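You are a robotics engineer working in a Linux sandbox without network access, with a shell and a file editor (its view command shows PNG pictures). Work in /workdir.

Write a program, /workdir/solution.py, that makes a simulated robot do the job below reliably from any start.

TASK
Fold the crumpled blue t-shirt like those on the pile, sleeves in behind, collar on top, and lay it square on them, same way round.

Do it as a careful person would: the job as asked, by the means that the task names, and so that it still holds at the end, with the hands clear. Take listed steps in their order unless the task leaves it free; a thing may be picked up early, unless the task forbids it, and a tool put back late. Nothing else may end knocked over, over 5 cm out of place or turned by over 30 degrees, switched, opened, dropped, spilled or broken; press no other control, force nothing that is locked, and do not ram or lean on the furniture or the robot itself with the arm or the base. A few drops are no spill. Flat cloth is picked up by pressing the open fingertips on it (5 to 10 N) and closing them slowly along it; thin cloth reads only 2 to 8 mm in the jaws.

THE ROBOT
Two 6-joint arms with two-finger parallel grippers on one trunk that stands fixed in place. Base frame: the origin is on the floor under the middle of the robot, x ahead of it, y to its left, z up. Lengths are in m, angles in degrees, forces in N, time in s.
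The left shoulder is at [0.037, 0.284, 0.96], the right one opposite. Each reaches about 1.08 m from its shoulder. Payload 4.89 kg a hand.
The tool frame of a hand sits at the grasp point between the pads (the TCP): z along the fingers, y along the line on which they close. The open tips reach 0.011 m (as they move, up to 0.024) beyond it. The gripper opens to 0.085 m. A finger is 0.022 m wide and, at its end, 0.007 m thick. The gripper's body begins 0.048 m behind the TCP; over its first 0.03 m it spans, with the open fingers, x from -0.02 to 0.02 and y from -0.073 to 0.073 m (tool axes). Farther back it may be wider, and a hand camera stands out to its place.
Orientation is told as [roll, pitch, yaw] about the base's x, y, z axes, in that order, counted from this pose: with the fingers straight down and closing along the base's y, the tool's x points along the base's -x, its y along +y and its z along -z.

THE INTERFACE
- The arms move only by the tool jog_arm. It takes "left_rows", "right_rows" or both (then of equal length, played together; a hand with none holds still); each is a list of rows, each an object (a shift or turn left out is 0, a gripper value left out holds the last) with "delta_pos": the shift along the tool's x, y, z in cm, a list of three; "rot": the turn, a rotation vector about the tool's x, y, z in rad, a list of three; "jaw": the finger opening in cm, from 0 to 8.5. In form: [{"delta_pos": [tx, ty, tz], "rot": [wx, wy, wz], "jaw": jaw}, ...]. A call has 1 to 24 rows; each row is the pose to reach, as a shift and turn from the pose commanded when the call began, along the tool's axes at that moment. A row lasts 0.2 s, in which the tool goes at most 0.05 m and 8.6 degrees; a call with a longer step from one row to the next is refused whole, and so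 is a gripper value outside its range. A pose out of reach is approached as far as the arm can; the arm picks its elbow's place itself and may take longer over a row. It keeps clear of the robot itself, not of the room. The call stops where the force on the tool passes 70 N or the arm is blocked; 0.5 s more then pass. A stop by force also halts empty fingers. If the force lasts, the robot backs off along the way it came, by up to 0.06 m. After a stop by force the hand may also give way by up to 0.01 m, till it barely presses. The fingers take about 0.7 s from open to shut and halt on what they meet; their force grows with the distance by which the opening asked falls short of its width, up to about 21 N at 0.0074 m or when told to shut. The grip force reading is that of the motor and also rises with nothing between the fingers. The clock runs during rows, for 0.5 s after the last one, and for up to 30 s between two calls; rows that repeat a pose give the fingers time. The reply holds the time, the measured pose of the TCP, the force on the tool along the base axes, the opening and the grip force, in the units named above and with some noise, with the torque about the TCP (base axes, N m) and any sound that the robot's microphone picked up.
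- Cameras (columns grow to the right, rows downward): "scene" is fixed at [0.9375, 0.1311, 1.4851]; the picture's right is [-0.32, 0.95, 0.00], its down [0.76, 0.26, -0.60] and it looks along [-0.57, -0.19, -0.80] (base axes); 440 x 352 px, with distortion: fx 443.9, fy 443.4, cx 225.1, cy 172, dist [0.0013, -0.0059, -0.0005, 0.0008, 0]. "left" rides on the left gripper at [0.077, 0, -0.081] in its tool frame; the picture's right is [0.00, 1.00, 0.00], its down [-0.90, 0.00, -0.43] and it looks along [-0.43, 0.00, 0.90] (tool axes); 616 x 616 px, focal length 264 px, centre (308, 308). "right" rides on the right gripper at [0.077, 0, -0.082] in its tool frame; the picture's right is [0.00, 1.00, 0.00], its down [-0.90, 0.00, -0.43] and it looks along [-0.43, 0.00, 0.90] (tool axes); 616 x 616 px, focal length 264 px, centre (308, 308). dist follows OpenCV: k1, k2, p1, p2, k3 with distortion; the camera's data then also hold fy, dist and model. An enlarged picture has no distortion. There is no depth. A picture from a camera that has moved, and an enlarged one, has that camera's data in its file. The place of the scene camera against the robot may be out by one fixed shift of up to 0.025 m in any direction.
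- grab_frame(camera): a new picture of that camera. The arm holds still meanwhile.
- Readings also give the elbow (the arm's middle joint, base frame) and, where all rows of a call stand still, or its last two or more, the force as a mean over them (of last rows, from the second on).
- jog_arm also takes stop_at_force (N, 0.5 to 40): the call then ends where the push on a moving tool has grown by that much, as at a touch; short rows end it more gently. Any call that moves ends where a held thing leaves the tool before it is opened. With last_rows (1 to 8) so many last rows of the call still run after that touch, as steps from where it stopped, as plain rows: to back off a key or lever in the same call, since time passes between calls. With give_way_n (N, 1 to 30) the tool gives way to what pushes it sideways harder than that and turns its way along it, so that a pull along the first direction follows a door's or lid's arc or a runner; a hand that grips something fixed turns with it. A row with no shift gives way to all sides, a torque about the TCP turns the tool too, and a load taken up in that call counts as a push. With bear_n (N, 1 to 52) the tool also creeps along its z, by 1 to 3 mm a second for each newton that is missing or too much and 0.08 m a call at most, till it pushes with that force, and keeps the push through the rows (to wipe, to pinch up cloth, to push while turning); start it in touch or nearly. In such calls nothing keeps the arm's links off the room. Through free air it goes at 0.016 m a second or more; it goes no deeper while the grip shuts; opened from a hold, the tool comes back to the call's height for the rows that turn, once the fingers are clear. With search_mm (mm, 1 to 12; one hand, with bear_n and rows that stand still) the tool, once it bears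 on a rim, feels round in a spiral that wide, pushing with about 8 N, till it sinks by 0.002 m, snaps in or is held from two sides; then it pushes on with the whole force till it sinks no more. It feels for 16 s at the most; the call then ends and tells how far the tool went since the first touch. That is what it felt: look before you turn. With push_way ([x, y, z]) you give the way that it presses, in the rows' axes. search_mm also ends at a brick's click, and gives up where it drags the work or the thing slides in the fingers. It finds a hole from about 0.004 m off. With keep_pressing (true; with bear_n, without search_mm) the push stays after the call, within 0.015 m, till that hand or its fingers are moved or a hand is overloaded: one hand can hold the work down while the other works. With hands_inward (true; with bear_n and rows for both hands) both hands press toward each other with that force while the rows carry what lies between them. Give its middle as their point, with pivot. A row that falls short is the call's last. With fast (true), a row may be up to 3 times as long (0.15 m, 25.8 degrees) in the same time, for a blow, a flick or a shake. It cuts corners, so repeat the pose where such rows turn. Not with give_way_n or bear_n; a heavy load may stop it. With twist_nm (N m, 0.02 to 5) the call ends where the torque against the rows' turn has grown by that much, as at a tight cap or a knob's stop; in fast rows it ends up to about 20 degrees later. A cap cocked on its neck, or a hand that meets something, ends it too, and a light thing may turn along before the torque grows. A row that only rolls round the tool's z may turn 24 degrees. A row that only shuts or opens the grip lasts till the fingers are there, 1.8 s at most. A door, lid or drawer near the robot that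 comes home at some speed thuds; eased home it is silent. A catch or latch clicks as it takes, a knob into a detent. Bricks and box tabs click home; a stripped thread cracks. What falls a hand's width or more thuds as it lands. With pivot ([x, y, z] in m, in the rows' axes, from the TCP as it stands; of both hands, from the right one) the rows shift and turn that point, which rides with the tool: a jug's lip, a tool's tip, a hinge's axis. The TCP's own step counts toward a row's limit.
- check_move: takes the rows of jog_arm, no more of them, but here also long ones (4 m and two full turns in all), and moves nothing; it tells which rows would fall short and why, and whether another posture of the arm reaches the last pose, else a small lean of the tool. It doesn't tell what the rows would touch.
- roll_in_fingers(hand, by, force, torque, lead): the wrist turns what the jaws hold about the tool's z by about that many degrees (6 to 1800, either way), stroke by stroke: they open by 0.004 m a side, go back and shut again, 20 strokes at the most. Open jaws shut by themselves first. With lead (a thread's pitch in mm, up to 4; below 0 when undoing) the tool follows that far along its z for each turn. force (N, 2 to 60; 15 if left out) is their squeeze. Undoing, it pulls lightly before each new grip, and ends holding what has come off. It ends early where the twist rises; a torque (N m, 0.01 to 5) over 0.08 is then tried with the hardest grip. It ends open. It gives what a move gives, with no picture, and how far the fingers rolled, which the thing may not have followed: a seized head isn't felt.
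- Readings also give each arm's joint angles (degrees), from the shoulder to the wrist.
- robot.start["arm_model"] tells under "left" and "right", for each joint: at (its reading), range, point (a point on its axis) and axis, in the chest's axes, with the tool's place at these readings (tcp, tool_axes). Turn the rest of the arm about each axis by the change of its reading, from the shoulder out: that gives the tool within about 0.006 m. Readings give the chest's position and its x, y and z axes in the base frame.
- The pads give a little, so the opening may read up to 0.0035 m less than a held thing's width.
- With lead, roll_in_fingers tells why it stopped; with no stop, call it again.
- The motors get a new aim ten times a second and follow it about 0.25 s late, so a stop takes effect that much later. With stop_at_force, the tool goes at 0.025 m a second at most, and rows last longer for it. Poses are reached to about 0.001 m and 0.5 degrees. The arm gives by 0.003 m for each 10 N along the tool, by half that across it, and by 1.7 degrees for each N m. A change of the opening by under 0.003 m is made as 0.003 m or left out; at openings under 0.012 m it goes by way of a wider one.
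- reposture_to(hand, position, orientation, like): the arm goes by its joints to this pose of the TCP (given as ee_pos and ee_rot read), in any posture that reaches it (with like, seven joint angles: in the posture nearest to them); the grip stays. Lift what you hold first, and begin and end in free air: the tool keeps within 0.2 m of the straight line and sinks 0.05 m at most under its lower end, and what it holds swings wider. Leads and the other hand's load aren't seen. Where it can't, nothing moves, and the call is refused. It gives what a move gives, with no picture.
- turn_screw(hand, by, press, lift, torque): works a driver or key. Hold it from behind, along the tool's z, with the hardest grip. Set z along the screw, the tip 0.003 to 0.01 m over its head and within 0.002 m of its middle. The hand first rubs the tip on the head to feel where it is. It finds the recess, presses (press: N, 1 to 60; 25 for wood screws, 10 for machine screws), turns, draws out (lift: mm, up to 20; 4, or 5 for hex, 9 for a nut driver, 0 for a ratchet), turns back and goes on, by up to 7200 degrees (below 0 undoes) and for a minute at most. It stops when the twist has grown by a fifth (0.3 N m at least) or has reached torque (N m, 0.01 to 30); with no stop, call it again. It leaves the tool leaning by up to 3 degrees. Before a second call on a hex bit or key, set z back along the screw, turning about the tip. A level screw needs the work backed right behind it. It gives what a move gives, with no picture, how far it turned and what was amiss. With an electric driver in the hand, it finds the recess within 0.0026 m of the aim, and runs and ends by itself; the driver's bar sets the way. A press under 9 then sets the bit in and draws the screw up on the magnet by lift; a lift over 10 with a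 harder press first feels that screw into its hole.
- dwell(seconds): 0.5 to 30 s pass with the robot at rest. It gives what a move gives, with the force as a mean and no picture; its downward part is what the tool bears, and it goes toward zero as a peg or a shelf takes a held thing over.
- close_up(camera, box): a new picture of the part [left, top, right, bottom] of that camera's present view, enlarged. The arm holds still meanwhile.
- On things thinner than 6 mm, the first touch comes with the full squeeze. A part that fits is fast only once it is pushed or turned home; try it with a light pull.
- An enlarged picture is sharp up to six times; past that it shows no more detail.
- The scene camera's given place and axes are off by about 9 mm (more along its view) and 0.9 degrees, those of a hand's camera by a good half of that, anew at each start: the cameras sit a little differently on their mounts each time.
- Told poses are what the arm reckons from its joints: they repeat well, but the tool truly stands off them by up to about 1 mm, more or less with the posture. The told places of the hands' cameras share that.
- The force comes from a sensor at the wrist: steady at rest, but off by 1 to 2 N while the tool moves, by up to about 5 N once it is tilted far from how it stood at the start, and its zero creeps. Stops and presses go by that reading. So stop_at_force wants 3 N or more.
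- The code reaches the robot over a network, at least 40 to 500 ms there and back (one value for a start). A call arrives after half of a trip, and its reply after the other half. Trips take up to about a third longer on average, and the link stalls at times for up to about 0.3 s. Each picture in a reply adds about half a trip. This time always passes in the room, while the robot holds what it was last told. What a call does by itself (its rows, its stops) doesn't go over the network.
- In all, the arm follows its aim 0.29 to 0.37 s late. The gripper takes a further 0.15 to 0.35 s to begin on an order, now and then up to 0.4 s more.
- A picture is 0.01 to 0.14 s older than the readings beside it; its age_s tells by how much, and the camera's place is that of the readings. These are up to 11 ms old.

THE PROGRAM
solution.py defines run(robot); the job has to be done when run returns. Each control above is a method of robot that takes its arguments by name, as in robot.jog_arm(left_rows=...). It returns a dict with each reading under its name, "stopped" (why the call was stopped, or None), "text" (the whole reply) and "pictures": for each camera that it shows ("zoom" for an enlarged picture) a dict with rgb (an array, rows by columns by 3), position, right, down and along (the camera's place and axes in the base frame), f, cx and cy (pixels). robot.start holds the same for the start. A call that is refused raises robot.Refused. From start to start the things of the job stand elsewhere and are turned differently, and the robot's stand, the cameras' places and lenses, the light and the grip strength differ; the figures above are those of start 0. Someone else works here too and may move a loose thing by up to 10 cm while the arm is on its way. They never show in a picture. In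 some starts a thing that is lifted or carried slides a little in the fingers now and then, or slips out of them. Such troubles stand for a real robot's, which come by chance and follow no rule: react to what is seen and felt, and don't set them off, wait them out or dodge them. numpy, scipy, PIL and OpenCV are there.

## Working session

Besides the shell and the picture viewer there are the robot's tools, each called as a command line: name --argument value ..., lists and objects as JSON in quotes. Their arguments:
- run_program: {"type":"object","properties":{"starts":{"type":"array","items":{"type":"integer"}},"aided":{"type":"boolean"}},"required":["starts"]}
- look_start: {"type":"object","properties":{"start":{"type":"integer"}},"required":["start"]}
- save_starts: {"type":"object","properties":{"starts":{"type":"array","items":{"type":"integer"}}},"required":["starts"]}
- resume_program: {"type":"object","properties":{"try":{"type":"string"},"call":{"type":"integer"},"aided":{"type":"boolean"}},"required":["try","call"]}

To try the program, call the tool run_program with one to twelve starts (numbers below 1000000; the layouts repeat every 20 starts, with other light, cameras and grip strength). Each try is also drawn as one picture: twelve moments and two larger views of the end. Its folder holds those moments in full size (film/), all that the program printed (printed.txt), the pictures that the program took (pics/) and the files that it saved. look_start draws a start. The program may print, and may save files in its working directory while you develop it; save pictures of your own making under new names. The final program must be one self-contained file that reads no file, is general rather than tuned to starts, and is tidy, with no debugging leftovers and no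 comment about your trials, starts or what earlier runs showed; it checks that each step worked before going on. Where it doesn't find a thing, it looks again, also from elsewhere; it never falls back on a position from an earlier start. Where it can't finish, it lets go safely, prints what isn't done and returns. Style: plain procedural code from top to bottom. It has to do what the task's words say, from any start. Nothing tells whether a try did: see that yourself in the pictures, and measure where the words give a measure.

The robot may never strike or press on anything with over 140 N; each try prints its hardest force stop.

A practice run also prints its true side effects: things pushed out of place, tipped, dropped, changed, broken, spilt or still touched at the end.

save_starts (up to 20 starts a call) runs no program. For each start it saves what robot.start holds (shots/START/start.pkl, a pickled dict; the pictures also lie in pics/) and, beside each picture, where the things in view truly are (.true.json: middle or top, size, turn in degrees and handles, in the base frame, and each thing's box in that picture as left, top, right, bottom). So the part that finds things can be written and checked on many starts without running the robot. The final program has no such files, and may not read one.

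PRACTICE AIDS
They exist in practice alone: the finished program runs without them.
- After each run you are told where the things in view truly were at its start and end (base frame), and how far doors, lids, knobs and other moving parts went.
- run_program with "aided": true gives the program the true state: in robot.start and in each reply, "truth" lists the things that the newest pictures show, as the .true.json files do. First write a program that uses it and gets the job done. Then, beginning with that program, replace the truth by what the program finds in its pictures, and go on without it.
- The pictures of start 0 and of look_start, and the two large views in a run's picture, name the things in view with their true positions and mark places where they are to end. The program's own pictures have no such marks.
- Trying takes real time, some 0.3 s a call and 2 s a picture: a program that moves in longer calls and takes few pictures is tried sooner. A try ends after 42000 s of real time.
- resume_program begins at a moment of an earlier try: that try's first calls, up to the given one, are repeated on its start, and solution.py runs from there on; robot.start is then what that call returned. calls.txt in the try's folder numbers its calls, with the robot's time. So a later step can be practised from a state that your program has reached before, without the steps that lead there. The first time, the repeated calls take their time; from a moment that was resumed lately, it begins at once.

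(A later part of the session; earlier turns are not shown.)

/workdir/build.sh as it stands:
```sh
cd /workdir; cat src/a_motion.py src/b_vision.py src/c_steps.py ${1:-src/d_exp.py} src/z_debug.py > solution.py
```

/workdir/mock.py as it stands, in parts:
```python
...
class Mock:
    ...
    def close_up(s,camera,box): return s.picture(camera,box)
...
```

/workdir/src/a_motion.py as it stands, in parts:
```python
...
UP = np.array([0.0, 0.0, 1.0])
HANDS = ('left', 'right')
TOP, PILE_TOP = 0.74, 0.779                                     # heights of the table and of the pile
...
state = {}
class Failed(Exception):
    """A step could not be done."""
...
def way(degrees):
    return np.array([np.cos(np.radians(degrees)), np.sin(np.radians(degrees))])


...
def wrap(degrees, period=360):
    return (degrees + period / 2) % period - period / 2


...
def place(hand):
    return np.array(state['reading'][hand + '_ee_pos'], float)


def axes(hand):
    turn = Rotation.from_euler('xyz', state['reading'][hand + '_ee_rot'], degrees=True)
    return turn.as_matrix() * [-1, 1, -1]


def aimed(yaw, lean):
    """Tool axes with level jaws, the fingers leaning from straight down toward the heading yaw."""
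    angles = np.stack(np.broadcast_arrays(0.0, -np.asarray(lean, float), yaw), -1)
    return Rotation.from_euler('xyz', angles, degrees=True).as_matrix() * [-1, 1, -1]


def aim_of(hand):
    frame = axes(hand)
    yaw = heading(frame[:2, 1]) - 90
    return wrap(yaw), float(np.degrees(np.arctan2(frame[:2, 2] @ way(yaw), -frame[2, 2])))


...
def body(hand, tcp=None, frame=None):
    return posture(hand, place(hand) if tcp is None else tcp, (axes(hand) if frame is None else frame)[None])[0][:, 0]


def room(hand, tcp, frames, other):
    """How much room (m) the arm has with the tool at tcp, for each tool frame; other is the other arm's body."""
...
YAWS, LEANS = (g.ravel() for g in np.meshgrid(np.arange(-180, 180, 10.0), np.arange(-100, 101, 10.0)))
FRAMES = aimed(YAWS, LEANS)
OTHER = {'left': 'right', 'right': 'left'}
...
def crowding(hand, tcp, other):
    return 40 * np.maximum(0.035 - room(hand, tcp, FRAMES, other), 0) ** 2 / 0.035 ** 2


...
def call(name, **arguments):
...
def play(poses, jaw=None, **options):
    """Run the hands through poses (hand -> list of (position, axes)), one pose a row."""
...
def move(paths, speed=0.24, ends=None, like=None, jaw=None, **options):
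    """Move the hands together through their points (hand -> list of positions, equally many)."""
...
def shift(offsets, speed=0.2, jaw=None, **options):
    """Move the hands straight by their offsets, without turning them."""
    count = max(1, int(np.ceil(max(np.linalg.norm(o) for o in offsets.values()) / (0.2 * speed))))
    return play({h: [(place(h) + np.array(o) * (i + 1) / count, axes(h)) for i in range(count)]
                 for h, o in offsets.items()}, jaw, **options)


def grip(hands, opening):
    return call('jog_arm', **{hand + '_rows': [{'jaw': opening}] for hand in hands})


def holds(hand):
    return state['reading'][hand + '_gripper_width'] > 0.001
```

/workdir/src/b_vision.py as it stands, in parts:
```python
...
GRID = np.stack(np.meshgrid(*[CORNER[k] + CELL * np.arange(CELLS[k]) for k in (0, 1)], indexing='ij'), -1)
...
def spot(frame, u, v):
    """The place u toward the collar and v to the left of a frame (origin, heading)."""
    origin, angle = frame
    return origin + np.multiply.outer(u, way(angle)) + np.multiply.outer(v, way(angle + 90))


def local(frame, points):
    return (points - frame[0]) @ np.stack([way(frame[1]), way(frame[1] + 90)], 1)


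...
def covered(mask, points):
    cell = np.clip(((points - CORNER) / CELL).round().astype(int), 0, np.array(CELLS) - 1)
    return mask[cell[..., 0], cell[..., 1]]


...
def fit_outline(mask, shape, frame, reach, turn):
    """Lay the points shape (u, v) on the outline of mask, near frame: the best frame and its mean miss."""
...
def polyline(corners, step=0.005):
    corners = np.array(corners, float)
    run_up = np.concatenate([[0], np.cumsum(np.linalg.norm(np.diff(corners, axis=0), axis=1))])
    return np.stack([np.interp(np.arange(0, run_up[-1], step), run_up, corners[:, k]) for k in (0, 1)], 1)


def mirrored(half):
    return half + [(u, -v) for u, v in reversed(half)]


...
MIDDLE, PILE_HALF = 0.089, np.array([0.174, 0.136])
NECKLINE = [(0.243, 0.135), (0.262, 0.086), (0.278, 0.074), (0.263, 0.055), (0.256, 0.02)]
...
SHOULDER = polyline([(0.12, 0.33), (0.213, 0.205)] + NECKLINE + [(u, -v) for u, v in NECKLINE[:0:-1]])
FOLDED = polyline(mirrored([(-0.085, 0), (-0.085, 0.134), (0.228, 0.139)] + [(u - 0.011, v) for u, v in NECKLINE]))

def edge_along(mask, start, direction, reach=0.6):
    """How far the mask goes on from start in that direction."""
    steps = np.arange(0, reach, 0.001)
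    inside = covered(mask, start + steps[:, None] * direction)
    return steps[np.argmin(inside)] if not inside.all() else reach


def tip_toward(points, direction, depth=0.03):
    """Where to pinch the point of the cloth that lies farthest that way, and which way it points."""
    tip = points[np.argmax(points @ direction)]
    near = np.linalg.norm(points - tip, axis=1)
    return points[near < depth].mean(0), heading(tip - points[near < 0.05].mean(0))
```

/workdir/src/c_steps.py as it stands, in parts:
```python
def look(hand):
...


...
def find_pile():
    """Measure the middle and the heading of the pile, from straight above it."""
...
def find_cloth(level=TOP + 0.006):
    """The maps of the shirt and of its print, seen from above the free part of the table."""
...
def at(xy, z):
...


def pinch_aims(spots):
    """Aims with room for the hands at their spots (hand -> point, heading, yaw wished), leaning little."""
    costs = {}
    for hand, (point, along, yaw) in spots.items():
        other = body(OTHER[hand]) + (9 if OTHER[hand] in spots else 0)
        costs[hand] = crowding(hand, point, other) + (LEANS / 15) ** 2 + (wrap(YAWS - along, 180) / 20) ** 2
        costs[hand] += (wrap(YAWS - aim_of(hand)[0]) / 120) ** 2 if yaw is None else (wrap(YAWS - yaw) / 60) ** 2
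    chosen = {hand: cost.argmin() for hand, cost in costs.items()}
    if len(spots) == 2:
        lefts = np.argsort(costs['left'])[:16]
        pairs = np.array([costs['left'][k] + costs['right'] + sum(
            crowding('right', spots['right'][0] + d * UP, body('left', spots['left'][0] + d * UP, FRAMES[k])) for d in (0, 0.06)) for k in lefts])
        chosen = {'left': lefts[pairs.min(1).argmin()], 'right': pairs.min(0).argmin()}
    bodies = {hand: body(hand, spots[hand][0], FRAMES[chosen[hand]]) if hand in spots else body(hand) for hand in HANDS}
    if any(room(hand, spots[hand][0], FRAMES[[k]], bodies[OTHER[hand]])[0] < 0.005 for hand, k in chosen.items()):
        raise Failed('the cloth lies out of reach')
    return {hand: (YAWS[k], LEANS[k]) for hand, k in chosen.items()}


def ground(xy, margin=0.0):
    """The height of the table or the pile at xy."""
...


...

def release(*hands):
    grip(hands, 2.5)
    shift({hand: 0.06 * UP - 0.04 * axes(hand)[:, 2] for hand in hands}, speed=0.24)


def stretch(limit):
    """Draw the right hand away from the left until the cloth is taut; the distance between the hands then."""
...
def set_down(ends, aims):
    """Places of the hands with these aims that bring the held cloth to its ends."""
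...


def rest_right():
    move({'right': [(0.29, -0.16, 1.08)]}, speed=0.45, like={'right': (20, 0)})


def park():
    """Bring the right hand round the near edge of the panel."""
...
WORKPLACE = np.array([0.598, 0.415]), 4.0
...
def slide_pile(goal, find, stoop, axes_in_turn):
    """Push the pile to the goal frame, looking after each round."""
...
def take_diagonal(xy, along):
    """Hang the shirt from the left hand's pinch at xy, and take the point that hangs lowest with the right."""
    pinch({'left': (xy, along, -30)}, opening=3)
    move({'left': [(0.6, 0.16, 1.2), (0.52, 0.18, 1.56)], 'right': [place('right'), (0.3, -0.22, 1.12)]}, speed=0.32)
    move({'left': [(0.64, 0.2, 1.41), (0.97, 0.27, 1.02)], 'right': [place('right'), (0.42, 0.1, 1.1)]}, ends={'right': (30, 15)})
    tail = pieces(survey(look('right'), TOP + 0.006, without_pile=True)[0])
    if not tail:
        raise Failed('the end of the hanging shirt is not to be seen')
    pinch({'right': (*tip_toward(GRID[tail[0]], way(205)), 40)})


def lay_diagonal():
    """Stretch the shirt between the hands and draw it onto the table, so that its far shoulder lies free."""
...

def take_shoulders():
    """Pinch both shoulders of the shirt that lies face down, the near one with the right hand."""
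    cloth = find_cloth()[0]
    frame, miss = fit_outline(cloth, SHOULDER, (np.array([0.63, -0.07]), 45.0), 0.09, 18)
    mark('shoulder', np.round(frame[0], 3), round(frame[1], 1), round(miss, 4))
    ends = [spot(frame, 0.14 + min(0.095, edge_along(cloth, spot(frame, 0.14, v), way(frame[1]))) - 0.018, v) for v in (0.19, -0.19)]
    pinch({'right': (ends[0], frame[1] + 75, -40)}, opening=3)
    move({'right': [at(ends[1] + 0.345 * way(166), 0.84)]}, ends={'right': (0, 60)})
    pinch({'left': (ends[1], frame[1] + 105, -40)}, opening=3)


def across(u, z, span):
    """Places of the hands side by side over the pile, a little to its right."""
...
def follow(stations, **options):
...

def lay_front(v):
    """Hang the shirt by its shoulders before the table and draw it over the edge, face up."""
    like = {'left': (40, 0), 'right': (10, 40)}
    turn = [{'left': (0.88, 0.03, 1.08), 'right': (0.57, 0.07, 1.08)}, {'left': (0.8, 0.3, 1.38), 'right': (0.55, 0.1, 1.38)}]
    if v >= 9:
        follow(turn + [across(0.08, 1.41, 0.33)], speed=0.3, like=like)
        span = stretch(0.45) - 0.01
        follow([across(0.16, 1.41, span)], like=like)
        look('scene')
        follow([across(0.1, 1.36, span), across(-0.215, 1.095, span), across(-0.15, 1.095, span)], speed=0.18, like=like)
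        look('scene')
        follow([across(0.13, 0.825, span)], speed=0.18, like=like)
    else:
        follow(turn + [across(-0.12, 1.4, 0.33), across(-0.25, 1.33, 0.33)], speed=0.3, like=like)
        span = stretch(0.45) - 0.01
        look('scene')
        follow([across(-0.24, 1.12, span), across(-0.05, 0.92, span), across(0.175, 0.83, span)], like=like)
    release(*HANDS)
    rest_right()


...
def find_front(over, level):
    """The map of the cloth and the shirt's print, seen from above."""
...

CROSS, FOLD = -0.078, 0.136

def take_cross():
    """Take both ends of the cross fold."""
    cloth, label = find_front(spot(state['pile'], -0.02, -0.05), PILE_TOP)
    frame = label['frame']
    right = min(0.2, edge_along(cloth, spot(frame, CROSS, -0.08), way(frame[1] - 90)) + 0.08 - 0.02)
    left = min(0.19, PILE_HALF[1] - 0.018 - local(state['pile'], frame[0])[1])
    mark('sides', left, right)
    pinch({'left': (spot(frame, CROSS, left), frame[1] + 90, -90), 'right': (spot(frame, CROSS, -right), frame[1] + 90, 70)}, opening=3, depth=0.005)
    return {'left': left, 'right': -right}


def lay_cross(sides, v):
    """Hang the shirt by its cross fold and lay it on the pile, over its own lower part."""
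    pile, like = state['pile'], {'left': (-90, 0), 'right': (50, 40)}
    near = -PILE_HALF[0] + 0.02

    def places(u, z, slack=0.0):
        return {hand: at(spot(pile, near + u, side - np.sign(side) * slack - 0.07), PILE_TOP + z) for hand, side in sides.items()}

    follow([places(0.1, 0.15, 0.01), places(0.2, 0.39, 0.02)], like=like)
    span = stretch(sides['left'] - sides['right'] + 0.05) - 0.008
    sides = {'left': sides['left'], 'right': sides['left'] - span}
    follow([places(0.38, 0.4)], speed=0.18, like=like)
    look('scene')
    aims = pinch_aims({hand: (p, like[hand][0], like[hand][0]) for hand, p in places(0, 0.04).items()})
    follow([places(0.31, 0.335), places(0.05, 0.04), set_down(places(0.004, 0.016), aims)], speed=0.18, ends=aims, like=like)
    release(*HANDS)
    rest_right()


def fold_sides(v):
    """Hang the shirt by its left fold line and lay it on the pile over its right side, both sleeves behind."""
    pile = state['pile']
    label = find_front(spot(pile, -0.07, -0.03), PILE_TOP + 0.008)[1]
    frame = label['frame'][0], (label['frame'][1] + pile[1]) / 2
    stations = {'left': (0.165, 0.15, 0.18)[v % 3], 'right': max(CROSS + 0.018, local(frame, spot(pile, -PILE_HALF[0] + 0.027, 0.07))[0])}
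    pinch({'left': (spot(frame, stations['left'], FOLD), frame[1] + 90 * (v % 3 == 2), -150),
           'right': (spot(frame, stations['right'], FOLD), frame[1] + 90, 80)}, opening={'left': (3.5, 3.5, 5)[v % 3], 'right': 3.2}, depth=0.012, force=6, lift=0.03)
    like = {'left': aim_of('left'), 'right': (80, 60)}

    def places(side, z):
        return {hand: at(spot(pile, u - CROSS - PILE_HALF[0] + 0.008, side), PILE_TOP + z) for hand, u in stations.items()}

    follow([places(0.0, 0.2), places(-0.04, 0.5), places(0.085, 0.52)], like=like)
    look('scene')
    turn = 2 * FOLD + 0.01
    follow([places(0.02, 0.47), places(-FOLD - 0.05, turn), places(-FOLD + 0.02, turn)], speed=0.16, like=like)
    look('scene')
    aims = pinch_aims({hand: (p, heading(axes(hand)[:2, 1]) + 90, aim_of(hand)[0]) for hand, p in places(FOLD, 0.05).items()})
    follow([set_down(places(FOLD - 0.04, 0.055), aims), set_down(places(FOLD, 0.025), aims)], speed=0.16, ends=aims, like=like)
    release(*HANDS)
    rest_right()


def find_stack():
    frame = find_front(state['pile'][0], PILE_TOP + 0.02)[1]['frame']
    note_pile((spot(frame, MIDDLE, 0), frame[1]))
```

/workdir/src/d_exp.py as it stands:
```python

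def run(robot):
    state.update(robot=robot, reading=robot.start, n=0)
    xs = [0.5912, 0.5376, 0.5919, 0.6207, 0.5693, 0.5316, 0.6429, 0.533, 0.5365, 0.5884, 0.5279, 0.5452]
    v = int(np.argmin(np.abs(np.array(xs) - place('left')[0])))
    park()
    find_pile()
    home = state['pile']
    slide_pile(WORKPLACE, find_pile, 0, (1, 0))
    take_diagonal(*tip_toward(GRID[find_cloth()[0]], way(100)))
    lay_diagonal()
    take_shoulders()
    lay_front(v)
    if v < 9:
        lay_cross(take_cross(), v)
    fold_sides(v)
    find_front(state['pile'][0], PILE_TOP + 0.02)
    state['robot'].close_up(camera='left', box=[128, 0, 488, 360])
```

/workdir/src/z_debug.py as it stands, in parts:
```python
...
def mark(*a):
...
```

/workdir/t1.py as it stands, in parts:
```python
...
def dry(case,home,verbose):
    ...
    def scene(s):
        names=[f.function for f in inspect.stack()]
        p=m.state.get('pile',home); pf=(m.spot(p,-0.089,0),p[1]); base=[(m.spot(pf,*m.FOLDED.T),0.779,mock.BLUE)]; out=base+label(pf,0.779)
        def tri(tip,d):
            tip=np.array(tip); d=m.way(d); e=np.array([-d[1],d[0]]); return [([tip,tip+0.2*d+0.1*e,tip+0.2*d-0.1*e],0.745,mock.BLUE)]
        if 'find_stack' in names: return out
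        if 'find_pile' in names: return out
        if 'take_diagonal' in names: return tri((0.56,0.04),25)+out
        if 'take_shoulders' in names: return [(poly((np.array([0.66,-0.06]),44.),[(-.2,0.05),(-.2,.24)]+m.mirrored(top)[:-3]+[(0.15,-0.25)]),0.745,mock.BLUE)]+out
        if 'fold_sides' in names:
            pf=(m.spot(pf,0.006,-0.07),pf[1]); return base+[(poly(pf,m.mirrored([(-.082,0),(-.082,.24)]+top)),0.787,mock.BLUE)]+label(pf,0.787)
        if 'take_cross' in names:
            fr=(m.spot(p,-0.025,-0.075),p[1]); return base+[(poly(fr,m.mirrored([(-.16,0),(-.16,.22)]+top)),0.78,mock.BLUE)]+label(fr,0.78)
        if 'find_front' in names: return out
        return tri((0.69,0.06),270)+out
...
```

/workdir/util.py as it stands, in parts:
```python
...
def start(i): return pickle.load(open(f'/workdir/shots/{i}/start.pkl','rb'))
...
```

```bash
cd /workdir && cp src/c_steps.py src/c_steps_012.py && python3 - <<'E'
import re
a=open('src/a_motion.py').read()
a=a.replace("_gripper_width'] > 0.001","_gripper_width'] > 0.0005")
a=a.replace('''def holds(hand):
    return state['reading'][hand + '_gripper_width'] > 0.0005''','''def width(hand):
    return state['reading'][hand + '_gripper_width']


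def holds(hand):
    return 0.0005 < width(hand) < 0.015''')
open('src/a_motion.py','w').write(a)
b=open('src/b_vision.py').read()
b=b.replace("FOLDED = ","YOKE = polyline([(0.02, 0.3), (0.13, 0.35)] + mirrored([(0.213, 0.205)] + NECKLINE))\nFOLDED = ")
open('src/b_vision.py','w').write(b)
s=open('src/c_steps.py').read()
def sub(name,new):
    global s
    m=re.search(r'^def %s\(.*?(?=^def |^[A-Z_, ]+ = |^# ----|\Z)'%name,s,re.S|re.M); assert m,name
    s=s[:m.start()]+new.strip('\n')+'\n\n\n'+s[m.end():]
sub('pinch_aims','''
def pinch_aims(spots):
    """Aims with room for the hands at their spots (hand -> point, heading to close across or None, yaw wished)."""
    costs = {}
    for hand, (point, along, yaw) in spots.items():
        other = body(OTHER[hand]) + (9 if OTHER[hand] in spots else 0)
        costs[hand] = crowding(hand, point, other) + (wrap(YAWS - yaw) / 60) ** 2
        costs[hand] += (LEANS / 60) ** 2 if along is None else (LEANS / 15) ** 2 + (wrap(YAWS - along, 180) / 15) ** 2
    chosen = {hand: cost.argmin() for hand, cost in costs.items()}
    if len(spots) == 2:
        lefts = np.argsort(costs['left'])[:24]
        pairs = np.array([costs['left'][k] + costs['right'] + sum(
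            crowding('right', spots['right'][0] + d * UP, body('left', spots['left'][0] + d * UP, FRAMES[k])) for d in (0, 0.06)) for k in lefts])
        chosen = {'left': lefts[pairs.min(1).argmin()], 'right': pairs.min(0).argmin()}
    bodies = {hand: body(hand, spots[hand][0], FRAMES[chosen[hand]]) if hand in spots else body(hand) for hand in HANDS}
    if any(room(hand, spots[hand][0], FRAMES[[k]], bodies[OTHER[hand]])[0] < 0.005 for hand, k in chosen.items()):
        raise Failed('the cloth lies out of reach')
    return {hand: (YAWS[k], LEANS[k]) for hand, k in chosen.items()}
''')
sub('pinch','''
def gather(hands, opening, press):
    """Press the open fingertips on the cloth, close them slowly along it, and see to a firm grip."""
    jaws = [*np.linspace(opening, 0.6, 5).tolist(), 0.6]
    call('jog_arm', **{hand + '_rows': [{'delta_pos': (-100 * press * axes(hand)[2]).tolist(), 'jaw': jaw} for jaw in jaws] for hand in hands})
    grip(hands, 0)
    for _ in range(3):
        mark('grip', *[(hand, width(hand), state['reading'][hand + '_gripper_force'], state['reading'][hand + '_force'][2]) for hand in hands])
        weak = [hand for hand in hands if state['reading'][hand + '_gripper_force'] < 17]
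        if not weak:
            break
        call('jog_arm', **{hand + '_rows': [{'jaw': 100 * width(hand) + 0.42}] for hand in weak})
        grip(weak, 0)


def pinch(spots, opening=3.0, press=0.0015, depth=0.0):
    """Pinch up the cloth at the spots (hand -> xy, heading that the jaws close across, yaw wished)."""
    aims = pinch_aims({hand: (at(xy, ground(xy) + 0.025), along, yaw) for hand, (xy, along, yaw) in spots.items()})
    frames = {hand: aimed(*aim) for hand, aim in aims.items()}
    touch = {hand: at(spots[hand][0], TOP) - 0.0235 * f[:, 2] + 0.011 * abs(f[2, 0]) * UP for hand, f in frames.items()}
    above = {hand: ground(xy, 0.08) - TOP + depth + 0.012 for hand, (xy, _, _) in spots.items()}
    paths = {hand: [p + (above[hand] + 0.06) * UP, p + above[hand] * UP] for hand, p in touch.items()}
    if 'right' in spots and place('right')[0] < 0.35:
        for hand, p in touch.items():
            paths[hand].insert(0, (0.42, max(p[1], 0.1), 0.98) if hand == 'right' else (place(hand) + p) / 2 + 0.05 * UP)
    move(paths, speed=0.4, ends=aims, like=aims, jaw=opening)
    empty = list(spots)
    for _ in range(3):
        for hand in empty:
            heights = np.arange(place(hand)[2] - touch[hand][2] - 0.004, -0.0101, -0.004)
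            play({hand: [(touch[hand] + d * UP, frames[hand]) for d in heights]}, stop_at_force=4)
            mark('pinch', hand, np.round(spots[hand][0], 3), aims[hand], 'z %.4f' % (place(hand)[2] - touch[hand][2]))
        gather(empty, opening, press)
        shift({hand: 0.02 * UP for hand in empty}, speed=0.1)
        mark('held', *[(hand, width(hand), state['reading'][hand + '_gripper_force']) for hand in empty])
        empty = [hand for hand in empty if not holds(hand)]
        if not empty:
            return
        opening, press = opening + 0.8, press + 0.001
        grip(empty, opening)
    raise Failed('the fingers caught no cloth')
''')
sub('release','''
def release(*hands):
    grip(hands, 2.5)
    shift({hand: 0.045 * UP - 0.03 * axes(hand)[:, 2] for hand in hands}, speed=0.24)
''')
s=s.replace("pinch({'left': (xy, along, -30)}, opening=3)","pinch({'left': (xy, along, -30)})")
s=s.replace("pinch({'right': (*tip_toward(GRID[tail[0]], way(205)), 40)})","pinch({'right': (*tip_toward(GRID[tail[0]], way(205)), 40)}, opening=3.5)")
sub('take_shoulders','''
def spread():
    """Shake the shirt out until it lies face down with its shoulders free; where these are, the near one first."""
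    for turn in range(4):
        cloth, white = find_cloth()
        frame = fit_outline(cloth, YOKE, (np.array([0.66, -0.06]), 48.0), 0.09, 18)[0]
        frame, miss = fit_outline(cloth, SHOULDER, frame, 0.01, 3)
        mark('shoulder', np.round(frame[0], 3), round(frame[1], 1), round(miss, 4), white.sum())
        face_down = turn > 0 and white.sum() < 100
        inner = spot(frame, 0.14, np.array([0.19, -0.18]))
        if face_down and miss < 0.0075 and covered(cloth, inner).all() and inner[1][0] < 0.96:
            return frame[1], [p + (min(0.095, edge_along(cloth, p, way(frame[1]))) - 0.018) * way(frame[1]) for p in inner]
        take_diagonal(*tip_toward(GRID[cloth], way(-20 if face_down and miss < 0.009 else 100)))
        lay_diagonal()
    raise Failed('the shirt does not come to lie open')


def take_shoulders(angle, shoulders):
    """Pinch the near shoulder with the right hand, take it aside, and pinch the far one with the left."""
    near, far = shoulders
    aside = at(far + 0.35 * way(172), 0.84)
    aims = pinch_aims({'left': (at(far, TOP + 0.025), angle + 105, -40), 'right': (aside, None, 0)})
    pinch({'right': (near, angle + 75, -40)})
    move({'right': [place('right') + 0.03 * UP, aside]}, ends={'right': aims['right']})
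    pinch({'left': (far, angle + 105, -40)})
''')
sub('lay_front','''
def lay_front():
    """Hang the shirt by its shoulders before the table and draw it over the edge, face up."""
    like = {'left': (40, 0), 'right': (10, 40)}
    turn = [{'left': (0.88, 0.03, 1.08), 'right': (0.57, 0.07, 1.08)}, {'left': (0.8, 0.3, 1.38), 'right': (0.55, 0.1, 1.38)}]
    follow(turn + [across(-0.12, 1.4, 0.33), across(-0.25, 1.33, 0.33)], speed=0.3, like=like)
    span = stretch(0.45) - 0.01
    follow([across(-0.24, 1.12, span), across(-0.05, 0.92, span), across(0.155, 0.82, span)], like=like)
    release(*HANDS)
    rest_right()
''')
s=s.replace("opening=3, depth=0.005)","depth=0.005)")
sub('lay_cross','''
def lay_cross(sides):
    """Hang the shirt by its cross fold and lay it on the pile, over its own lower part."""
    pile, like = state['pile'], {'left': (-90, 0), 'right': (50, 40)}
    near = -PILE_HALF[0] + 0.018

    def places(u, z, slack=0.0):
        return {hand: at(spot(pile, near + u, side - np.sign(side) * slack - 0.09), PILE_TOP + z) for hand, side in sides.items()}

    follow([places(0.1, 0.15, 0.01), places(0.2, 0.39, 0.02)], like=like)
    span = stretch(sides['left'] - sides['right'] + 0.05) - 0.008
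    sides = {'left': sides['left'], 'right': sides['left'] - span}
    aims = pinch_aims({hand: (p, like[hand][0], like[hand][0]) for hand, p in places(0, 0.04).items()})
    follow([places(0.37, 0.39), places(0.37, 0.335), places(0.05, 0.04), set_down(places(0.0, 0.016), aims)], speed=0.18, ends=aims, like=like)
    release(*HANDS)
    rest_right()
''')
sub('fold_sides','''
def fold_sides(v):
    """Hang the shirt by its left fold line and lay it on the pile over its right side, both sleeves behind."""
    pile = state['pile']
    label = find_front(spot(pile, -0.07, -0.03), PILE_TOP + 0.008)[1]
    frame = label['frame'][0], (label['frame'][1] + pile[1]) / 2
    stations = {'left': 0.178, 'right': max(CROSS + 0.018, local(frame, spot(pile, -PILE_HALF[0] + 0.022, 0.04))[0])}
    pinch({'left': (spot(frame, stations['left'], FOLD), frame[1], -170), 'right': (spot(frame, stations['right'], FOLD), frame[1], 10)},
          opening=(3.5, 5)[v % 2], press=(0.0015, 0.003, 0.005)[v % 3], depth=0.012)
    like = {'left': aim_of('left'), 'right': (50, 50)}

    def places(side, z):
        return {hand: at(spot(pile, u - CROSS - PILE_HALF[0] + 0.003 + 0.04 * z, side), PILE_TOP + z) for hand, u in stations.items()}

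    follow([places(0.0, 0.2), places(-0.04, 0.5)], like=like)
    span = stretch(stations['left'] - stations['right'] + 0.03) - 0.004
    stations['right'] = stations['left'] - span
    look('scene')
    turn = 2 * FOLD + 0.015
    follow([places(0.07, 0.51), places(0.01, 0.47), places(-FOLD - 0.06, turn), places(-FOLD + 0.01, turn)], speed=0.16, like=like)
    look('scene')
    aims = pinch_aims({hand: (p, aim_of(hand)[0], aim_of(hand)[0]) for hand, p in places(FOLD, 0.05).items()})
    follow([set_down(places(FOLD - 0.06, 0.05), aims), set_down(places(FOLD, 0.025), aims)], speed=0.16, ends=aims, like=like)
    release(*HANDS)
    rest_right()
''')
s=s.replace("CROSS, FOLD = -0.078, 0.136","CROSS, FOLD = -0.076, 0.132")
open('src/c_steps.py','w').write(s.rstrip()+'\n')
open('src/d_exp.py','w').write('''

def run(robot):
    state.update(robot=robot, reading=robot.start, n=0)
    xs = [0.5912, 0.5376, 0.5919, 0.6207, 0.5693, 0.5316, 0.6429, 0.533, 0.5365, 0.5884, 0.5279, 0.5452]
    v = int(np.argmin(np.abs(np.array(xs) - place('left')[0])))
    park()
    find_pile()
    home = state['pile']
    slide_pile(WORKPLACE, find_pile, 0, (1, 0))
    take_shoulders(*spread())
    lay_front()
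    lay_cross(take_cross())
    fold_sides(v)
    find_front(state['pile'][0], PILE_TOP + 0.02)
    state['robot'].close_up(camera='left', box=[128, 0, 488, 360])
''')
t=open('t1.py').read()
t=t.replace("if 'take_shoulders' in names: return","if 'spread' in names and s.n>22: return").replace("[(-.2,0.05),(-.2,.24)]+m.mirrored(top)[:-3]+[(0.15,-0.25)]","[(-.2,0.05),(-.2,.24)]+m.mirrored(top)[:-3]+[(0.1,-0.27)]")
t=t.replace("m.spot(pf,0.006,-0.07)","m.spot(pf,0.006,-0.09)").replace("m.spot(p,-0.025,-0.075)","m.spot(p,-0.04,-0.075)").replace("np.array([0.66,-0.06]),44.","np.array([0.69,-0.05]),50.")
open('t1.py','w').write(t)
E
sh build.sh && time python3 -W ignore t1.py 1 2 9 4 | tail -95
```

```text
24 t=52 6 r[0.57 0.05 0.76](-10,30) 
25 t=54 1 r[0.57 0.05 0.76](-10,30) 
26 t=57 1 r[0.57 0.05 0.78](-10,30) 
27 t=59 9 l[0.94 0.38 1.2 ](-30,40) r[0.39 0.14 1.18](50,40) 
28 t=62 6 r[0.29 0.1  1.18](50,40) 
29 t=64 4 l[0.95 0.47 1.3 ](-30,50) r[0.31 0.22 1.28](50,40) 
30 t=68 13 l[ 0.98 -0.1   0.8 ](-30,50) r[ 0.29 -0.14  0.88](50,10) 
31 t=70 1 l[ 0.98 -0.1   0.8 ](-30,50) r[ 0.29 -0.14  0.88](50,10) 
32 t=71 2 l[ 0.96 -0.09  0.86](-30,50) r[ 0.29 -0.14  0.95](50,10) 
33 t=74 8 l[0.68 0.16 1.28](-90,11) 
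35 t=77 12 r[0.67 0.23 0.82](-40,20) 
36 t=82 15 r[0.67 0.23 0.76](-40,20) 
37 t=84 6 r[0.67 0.23 0.76](-40,20) 
38 t=86 1 r[0.67 0.23 0.76](-40,20) 
39 t=89 1 r[0.67 0.23 0.78](-40,20) 
40 t=92 12 r[0.61 0.04 0.84](0,70) 
41 t=95 10 l[0.95 0.   0.78](-30,30) 
42 t=98 5 l[0.95 0.   0.76](-30,30) 
43 t=100 6 l[0.95 0.   0.76](-30,30) 
44 t=102 1 l[0.95 0.   0.76](-30,30) 
45 t=104 1 l[0.95 0.   0.78](-30,30) 
46 t=110 23 l[0.34 0.49 1.33](40,0) r[0.37 0.16 1.33](10,40) 
47 t=112 4 r[0.37 0.09 1.33](10,40) 
48 t=117 17 l[0.75 0.55 0.82](40,0) r[0.77 0.16 0.82](-30,70) 
49 t=119 1 l[0.75 0.55 0.82](40,0) r[0.77 0.16 0.82](-30,70) 
50 t=120 2 l[0.75 0.55 0.9 ](40,0) r[0.75 0.17 0.88](-30,70) 
51 t=123 9 r[ 0.29 -0.16  1.08](10,10) 
52 t=126 10 l[0.58 0.29 1.28](-90,0) 
54 t=129 10 l[0.48 0.52 0.82](-90,0) r[0.5  0.13 0.78](90,0) 
55 t=134 16 l[0.48 0.52 0.76](-90,0) 
56 t=137 6 r[0.5  0.13 0.76](90,0) 
57 t=139 6 l[0.48 0.52 0.75](-90,0) r[0.5  0.13 0.76](90,0) 
58 t=141 1 l[0.48 0.52 0.75](-90,0) r[0.5  0.13 0.76](90,0) 
59 t=144 1 l[0.48 0.52 0.77](-90,0) r[0.5  0.13 0.78](90,0) 
60 t=148 16 l[0.64 0.5  1.17](-90,0) r[0.66 0.15 1.17](20,60) 
61 t=150 3 r[0.66 0.11 1.17](1,60) 
62 t=156 23 l[0.44 0.5  0.81](-90,0) r[0.46 0.12 0.81](50,0) 
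63 t=158 1 l[0.44 0.5  0.81](-90,0) r[0.46 0.12 0.81](50,0) 
64 t=159 2 l[0.44 0.5  0.89](-90,0) r[0.46 0.12 0.89](50,0) 
65 t=161 5 r[ 0.29 -0.16  1.08](20,10) BAD {'right panel': (0.014, 1)}
66 t=163 6 l[0.53 0.3  1.29](-90,0) 
68 t=169 21 l[0.69 0.46 0.83](170,0) r[0.45 0.44 0.83](20,20) 
69 t=174 18 l[0.69 0.46 0.75](170,0) 
70 t=179 18 r[0.45 0.44 0.76](20,20) 
71 t=181 6 l[0.69 0.46 0.75](170,0) r[0.45 0.44 0.75](20,20) 
72 t=184 1 l[0.69 0.46 0.75](170,0) r[0.45 0.44 0.75](20,20) 
73 t=186 1 l[0.69 0.46 0.77](170,0) r[0.45 0.44 0.77](20,20) 
74 t=190 13 l[0.7  0.38 1.28](170,-10) r[0.47 0.37 1.28](60,50) 
75 t=192 2 r[0.45 0.36 1.28](69,50) 
77 t=196 17 l[0.7  0.3  1.06](150,-10) r[0.46 0.28 1.06](50,50) 
79 t=200 13 l[0.67 0.55 0.82](150,0) r[0.42 0.53 0.82](50,40) 
80 t=203 1 l[0.67 0.55 0.82](150,0) r[0.42 0.53 0.82](50,40) 
81 t=204 2 l[0.67 0.55 0.89](150,0) r[0.41 0.51 0.88](50,40) BAD {'arms': (0.009, 1)}
82 t=207 11 r[ 0.29 -0.16  1.08](20,0) 
83 t=211 18 l[0.6  0.34 1.3 ](-90,0) 
case 2 think 7 t 212
== pile [(([0.692, 0.551]), (3.0), (0.002))]
== push 1 -0.131 0.6 [273.   0.] 0.029
== push 0 -0.101 0.4 [364.   0.] 0.029
== pile [(([0.599, 0.415]), (4.0), (0.002))]
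== shoulder [ 0.549 -0.172] 53.4 0.0179 0
== pinch left [0.691 0.039] ((-80.0), (0.0)) z -0.0080
== grip ('left', 0.003, 20, 0)
== held ('left', 0.003, 20)
== pinch right [0.582 0.052] ((-10.0), (30.0)) z -0.0080
== grip ('right', 0.003, 20, 0)
== held ('right', 0.003, 20)
== span 0.708 None None
== shoulder [ 0.688 -0.046] 49.3 0.0027 0
== pinch right [0.674 0.23 ] ((-40.0), (20.0)) z -0.0090
== grip ('right', 0.003, 20, 0)
== held ('right', 0.003, 20)
== pinch left [ 0.961 -0.004] ((-30.0), (30.0)) z -0.0081
== grip ('left', 0.003, 20, 0)
== held ('left', 0.003, 20)
== span 0.398 None None
== front [0.564 0.337] 3.5 {'width': (0.186), 'height': (0.123), 'skew': (0.001)}
== sides 0.19 0.2
== pinch left [0.476 0.522] ((-90.0), (0.0)) z -0.0080
== pinch right [0.5   0.133] ((90.0), (0.0)) z -0.0070
== grip ('left', 0.003, 20, 0) ('right', 0.003, 20, 0)
== held ('left', 0.003, 20) ('right', 0.003, 20)
== span 0.393 None None
== front [0.522 0.319] 4.0 {'width': (0.186), 'height': (0.123), 'skew': (0.0)}
== pinch left [0.691 0.463] ((170.0), (0.0)) z -0.0090
== pinch right [0.455 0.446] ((20.0), (20.0)) z -0.0090
== grip ('left', 0.003, 20, 0) ('right', 0.003, 20, 0)
== held ('left', 0.003, 20) ('right', 0.003, 20)
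== span 0.251 None None
== front [0.513 0.409] 4.0 {'width': (0.18), 'height': (0.119), 'skew': (-0.0)}
65 t=163 6 r[ 0.29 -0.16  1.08](30,10) BAD {'right panel': (0.006, 1)}
81 t=206 2 l[0.67 0.54 0.89](150,0) r[0.41 0.51 0.88](50,40) BAD {'arms': (0.01, 1)}
case 9 think 7 t 214
84 t=211 2 l[0.68 0.55 0.89](150,0) r[0.41 0.52 0.88](50,40) BAD {'arms': (0.01, 1)}
case 4 think 7 t 219
real	0m26.658s
user	0m28.098s
sys	0m0.535s
```

```bash
cd /workdir && python3 - <<'E'
s=open('src/c_steps.py').read()
s=s.replace("""    move({'right': [(0.29, -0.16, 1.08)]}, speed=0.45, like={'right': (20, 0)})""","""    move({'right': [(0.33, max(0.5 * place('right')[1], -0.1), 1.0), (0.29, -0.16, 1.08)]}, speed=0.45, like={'right': (20, 0)})""")
open('src/c_steps.py','w').write(s)
d=open('src/d_exp.py').read()
d+="""    slide_pile(home, find_stack, 50, (0, 1))
"""
open('src/d_exp.py','w').write(d)
E
sh build.sh && python3 -W ignore t1.py 0 2 9 4
```

```text
81 t=204 2 l[0.67 0.55 0.89](150,0) r[0.41 0.51 0.88](50,40) BAD {'arms': (0.009, 1)}
82 t=208 11 r[ 0.29 -0.16  1.08](20,0) BAD {'arms': (0.009, 0)}
case 2 think 7 t 230
81 t=206 2 l[0.67 0.54 0.89](150,0) r[0.41 0.51 0.88](50,40) BAD {'arms': (0.01, 1)}
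case 9 think 7 t 231
84 t=211 2 l[0.68 0.55 0.89](150,0) r[0.41 0.52 0.88](50,40) BAD {'arms': (0.01, 1)}
85 t=215 11 r[ 0.29 -0.16  1.08](20,0) BAD {'arms': (-0.007, 0)}
case 4 think 8 t 247
```

```bash
cd /workdir && python3 - <<'E'
s=open('src/c_steps.py').read()
s=s.replace("""[(0.33, max(0.5 * place('right')[1], -0.1), 1.0), (0.29, -0.16, 1.08)]""","""[(0.4, 0.12, 0.98), (0.29, -0.16, 1.08)]""")
s=s.replace("0.045 * UP - 0.03 * axes(hand)[:, 2] for hand in hands}","0.06 * UP - 0.015 * axes(hand)[:, 2] for hand in hands}")
open('src/c_steps.py','w').write(s)
E
sh build.sh && python3 -W ignore t1.py 0 2 9 4
```

```text
case 2 think 7 t 230
case 9 think 7 t 231
case 4 think 7 t 246
```

run_program --starts '[0,1,2,3,4,5,6,7,8,9,10,11]' --aided true

```text
start 0: the program ran to its end; ended at 348 s after 124 calls; force stops 0; side effects: none; picture: runs/013_start0/film.png
truly, at the start (base frame, m): blue work t-shirt middle [0.759, -0.069, 0.779], its own corners (two of the hem, then the upper outer ends) [[0.64, -0.013, 0.742], [0.715, -0.046, 0.742], [0.74, -0.135, 0.741], [0.692, 0.059, 0.741]], the middle of its top edge [0.879, -0.091, 0.742], 14% lying open
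truly, at the end (base frame, m): blue work t-shirt middle [0.628, 0.548, 0.797], its own corners (two of the hem, then the upper outer ends) [[0.457, 0.513, 0.743], [0.604, 0.575, 0.781], [0.711, 0.583, 0.78], [0.692, 0.532, 0.789]], the middle of its top edge [0.816, 0.516, 0.787], 28% lying open
truly, parts that move: crane pump handle turns from 0 (shut) to 40 (open) degrees: -0 at the start, -0 to -0 on the way, -0 at the end

start 1: the program ran to its end; ended at 80 s after 36 calls; force stops 0; side effects: clean tees was pushed out of place; picture: runs/013_start1/film.png
truly, at the start (base frame, m): blue work t-shirt middle [0.759, -0.07, 0.779], its own corners (two of the hem, then the upper outer ends) [[0.64, -0.013, 0.742], [0.715, -0.046, 0.742], [0.74, -0.136, 0.741], [0.692, 0.059, 0.741]], the middle of its top edge [0.879, -0.091, 0.742], 14% lying open
truly, at the end (base frame, m): blue work t-shirt middle [0.729, -0.024, 0.745], its own corners (two of the hem, then the upper outer ends) [[0.641, 0.085, 0.759], [0.399, -0.135, 0.637], [0.628, 0.266, 0.741], [0.977, -0.116, 0.767]], the middle of its top edge [0.956, 0.145, 0.742], 62% lying open
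ERR Failed('the cloth lies out of reach')

start 2: the program ran to its end; ended at 276 s after 99 calls; force stops 0; side effects: none; picture: runs/013_start2/film.png
truly, at the start (base frame, m): blue work t-shirt middle [0.759, -0.069, 0.779], its own corners (two of the hem, then the upper outer ends) [[0.64, -0.013, 0.742], [0.715, -0.046, 0.742], [0.74, -0.135, 0.741], [0.692, 0.059, 0.741]], the middle of its top edge [0.879, -0.091, 0.742], 14% lying open
truly, at the end (base frame, m): blue work t-shirt middle [0.678, 0.597, 0.796], its own corners (two of the hem, then the upper outer ends) [[0.549, 0.549, 0.774], [0.678, 0.675, 0.78], [0.72, 0.596, 0.78], [0.787, 0.613, 0.78]], the middle of its top edge [0.86, 0.556, 0.783], 30% lying open
truly, parts that move: crane pump handle turns from 0 (shut) to 40 (open) degrees: -0 at the start, -0 to -0 on the way, -0 at the end
ERR Failed('the shirt lies askew')

start 3: the program ran to its end; ended at 297 s after 114 calls; force stops 0; side effects: none; picture: runs/013_start3/film.png
truly, at the start (base frame, m): blue work t-shirt middle [0.759, -0.07, 0.779], its own corners (two of the hem, then the upper outer ends) [[0.64, -0.013, 0.742], [0.715, -0.046, 0.742], [0.74, -0.136, 0.741], [0.692, 0.059, 0.741]], the middle of its top edge [0.879, -0.091, 0.742], 14% lying open
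truly, at the end (base frame, m): blue work t-shirt middle [0.617, 0.571, 0.794], its own corners (two of the hem, then the upper outer ends) [[0.48, 0.551, 0.776], [0.492, 0.637, 0.768], [0.717, 0.61, 0.78], [0.716, 0.6, 0.791]], the middle of its top edge [0.854, 0.573, 0.781], 32% lying open
truly, parts that move: crane pump handle turns from 0 (shut) to 40 (open) degrees: -0 at the start, -0 to -0 on the way, -0 at the end
ERR Failed('the pile does not slide to its place')

start 4: the program ran to its end; ended at 256 s after 106 calls; force stops 0; side effects: none; picture: runs/013_start4/film.png
truly, at the start (base frame, m): blue work t-shirt middle [0.759, -0.069, 0.779], its own corners (two of the hem, then the upper outer ends) [[0.64, -0.013, 0.742], [0.715, -0.046, 0.742], [0.74, -0.135, 0.741], [0.692, 0.059, 0.741]], the middle of its top edge [0.879, -0.091, 0.742], 14% lying open; folded work t-shirt middle [0.697, 0.54, 0.769], turned -93.0 degrees; folded work t-shirt middle [0.689, 0.538, 0.749], turned -95.0 degrees
truly, at the end (base frame, m): blue work t-shirt middle [0.701, 0.539, 0.798], its own corners (two of the hem, then the upper outer ends) [[0.558, 0.499, 0.781], [0.66, 0.59, 0.781], [0.768, 0.588, 0.78], [0.742, 0.526, 0.797]], the middle of its top edge [0.896, 0.564, 0.781], 29% lying open
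truly, parts that move: crane pump handle turns from 0 (shut) to 40 (open) degrees: -0 at the start, -0 to -0 on the way, -0 at the end
ERR Failed('the print does not show')

start 5: the program ran to its end; ended at 292 s after 119 calls; force stops 0; side effects: none; picture: runs/013_start5/film.png
truly, at the start (base frame, m): blue work t-shirt middle [0.759, -0.07, 0.779], its own corners (two of the hem, then the upper outer ends) [[0.64, -0.013, 0.742], [0.715, -0.046, 0.742], [0.74, -0.136, 0.741], [0.692, 0.059, 0.741]], the middle of its top edge [0.879, -0.091, 0.742], 14% lying open
truly, at the end (base frame, m): blue work t-shirt middle [0.671, 0.598, 0.794], its own corners (two of the hem, then the upper outer ends) [[0.765, 0.66, 0.781], [0.749, 0.613, 0.791], [0.725, 0.608, 0.78], [0.696, 0.603, 0.79]], the middle of its top edge [0.809, 0.638, 0.786], 30% lying open
truly, parts that move: crane pump handle turns from 0 (shut) to 40 (open) degrees: -0 at the start, -0 to -0 on the way, -0 at the end
ERR Failed('the pile does not slide to its place')

start 6: the program ran to its end; ended at 290 s after 108 calls; force stops 0; side effects: none; picture: runs/013_start6/film.png
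truly, at the start (base frame, m): blue work t-shirt middle [0.759, -0.069, 0.779], its own corners (two of the hem, then the upper outer ends) [[0.64, -0.013, 0.742], [0.715, -0.046, 0.742], [0.74, -0.135, 0.741], [0.692, 0.059, 0.741]], the middle of its top edge [0.879, -0.091, 0.742], 14% lying open
truly, at the end (base frame, m): blue work t-shirt middle [0.651, 0.574, 0.798], its own corners (two of the hem, then the upper outer ends) [[0.534, 0.563, 0.793], [0.601, 0.628, 0.783], [0.738, 0.612, 0.78], [0.749, 0.568, 0.785]], the middle of its top edge [0.858, 0.574, 0.783], 28% lying open
truly, parts that move: crane pump handle turns from 0 (shut) to 40 (open) degrees: -0 at the start, -0 to -0 on the way, -0 at the end
ERR Failed('the pile does not slide to its place')

start 7: the program ran to its end; ended at 256 s after 101 calls; force stops 0; side effects: none; picture: runs/013_start7/film.png
truly, at the start (base frame, m): blue work t-shirt middle [0.759, -0.069, 0.779], its own corners (two of the hem, then the upper outer ends) [[0.64, -0.013, 0.742], [0.715, -0.046, 0.742], [0.74, -0.135, 0.741], [0.692, 0.059, 0.741]], the middle of its top edge [0.879, -0.091, 0.742], 14% lying open
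truly, at the end (base frame, m): blue work t-shirt middle [0.649, 0.55, 0.789], its own corners (two of the hem, then the upper outer ends) [[0.589, 0.521, 0.802], [0.571, 0.597, 0.781], [0.701, 0.562, 0.78], [0.779, 0.616, 0.78]], the middle of its top edge [0.867, 0.534, 0.781], 33% lying open
truly, parts that move: crane pump handle turns from 0 (shut) to 40 (open) degrees: -0 at the start, -0 to -0 on the way, -0 at the end

start 8: the program ran to its end; ended at 203 s after 81 calls; force stops 0; side effects: clean tees was pushed out of place; work tee is still touched; picture: runs/013_start8/film.png
truly, at the start (base frame, m): blue work t-shirt middle [0.759, -0.07, 0.779], its own corners (two of the hem, then the upper outer ends) [[0.64, -0.013, 0.742], [0.715, -0.046, 0.742], [0.74, -0.136, 0.741], [0.692, 0.059, 0.741]], the middle of its top edge [0.879, -0.091, 0.742], 14% lying open
truly, at the end (base frame, m): blue work t-shirt middle [0.616, 0.302, 0.806], its own corners (two of the hem, then the upper outer ends) [[0.748, 0.452, 0.781], [0.687, 0.11, 0.744], [0.666, 0.106, 0.754], [0.656, 0.48, 0.813]], the middle of its top edge [0.776, 0.334, 0.863], 36% lying open; folded work t-shirt middle [0.59, 0.406, 0.769], turned -86.0 degrees; folded work t-shirt middle [0.592, 0.407, 0.749], turned -87.0 degrees
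ERR Failed('the cloth slipped out of the fingers')

start 9: the program ran to its end; ended at 273 s after 95 calls; force stops 0; side effects: clean tees was pushed out of place; picture: runs/013_start9/film.png
truly, at the start (base frame, m): blue work t-shirt middle [0.759, -0.07, 0.779], its own corners (two of the hem, then the upper outer ends) [[0.64, -0.013, 0.742], [0.715, -0.046, 0.742], [0.74, -0.136, 0.741], [0.692, 0.059, 0.741]], the middle of its top edge [0.879, -0.091, 0.742], 14% lying open
truly, at the end (base frame, m): blue work t-shirt middle [0.587, 0.438, 0.79], its own corners (two of the hem, then the upper outer ends) [[0.733, 0.582, 0.743], [0.708, 0.462, 0.781], [0.613, 0.434, 0.782], [0.634, 0.589, 0.784]], the middle of its top edge [0.693, 0.418, 0.799], 30% lying open
ERR Failed('the shirt lies askew')

start 10: the program ran to its end; ended at 90 s after 39 calls; force stops 0; side effects: clean tees was pushed out of place; picture: runs/013_start10/film.png
truly, at the start (base frame, m): blue work t-shirt middle [0.759, -0.069, 0.779], its own corners (two of the hem, then the upper outer ends) [[0.64, -0.013, 0.742], [0.715, -0.046, 0.742], [0.74, -0.135, 0.741], [0.692, 0.059, 0.741]], the middle of its top edge [0.879, -0.091, 0.742], 14% lying open
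truly, at the end (base frame, m): blue work t-shirt middle [0.648, -0.004, 0.741], its own corners (two of the hem, then the upper outer ends) [[0.525, 0.079, 0.755], [0.385, -0.141, 0.572], [0.544, 0.248, 0.772], [0.982, -0.129, 0.767]], the middle of its top edge [0.852, 0.167, 0.743], 59% lying open
truly, parts that move: crane pump handle turns from 0 (shut) to 40 (open) degrees: -0 at the start, -0 to -0 on the way, -0 at the end
ERR Failed('the cloth lies out of reach')

start 11: the program ran to its end; ended at 100 s after 44 calls; force stops 0; side effects: clean tees was pushed out of place; work tee is still touched; picture: runs/013_start11/film.png
truly, at the start (base frame, m): blue work t-shirt middle [0.759, -0.069, 0.779], its own corners (two of the hem, then the upper outer ends) [[0.64, -0.013, 0.742], [0.715, -0.046, 0.742], [0.74, -0.135, 0.741], [0.692, 0.059, 0.741]], the middle of its top edge [0.879, -0.091, 0.742], 14% lying open
truly, at the end (base frame, m): blue work t-shirt middle [0.638, -0.056, 0.753], its own corners (two of the hem, then the upper outer ends) [[0.526, 0.065, 0.754], [0.38, -0.079, 0.602], [0.518, 0.062, 0.773], [0.961, -0.187, 0.754]], the middle of its top edge [0.743, -0.045, 0.752], 37% lying open
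truly, parts that move: crane pump handle turns from 0 (shut) to 40 (open) degrees: -0 at the start, -0 to -0 on the way, -0 at the end
ERR Failed('an arm could not follow its path')
```

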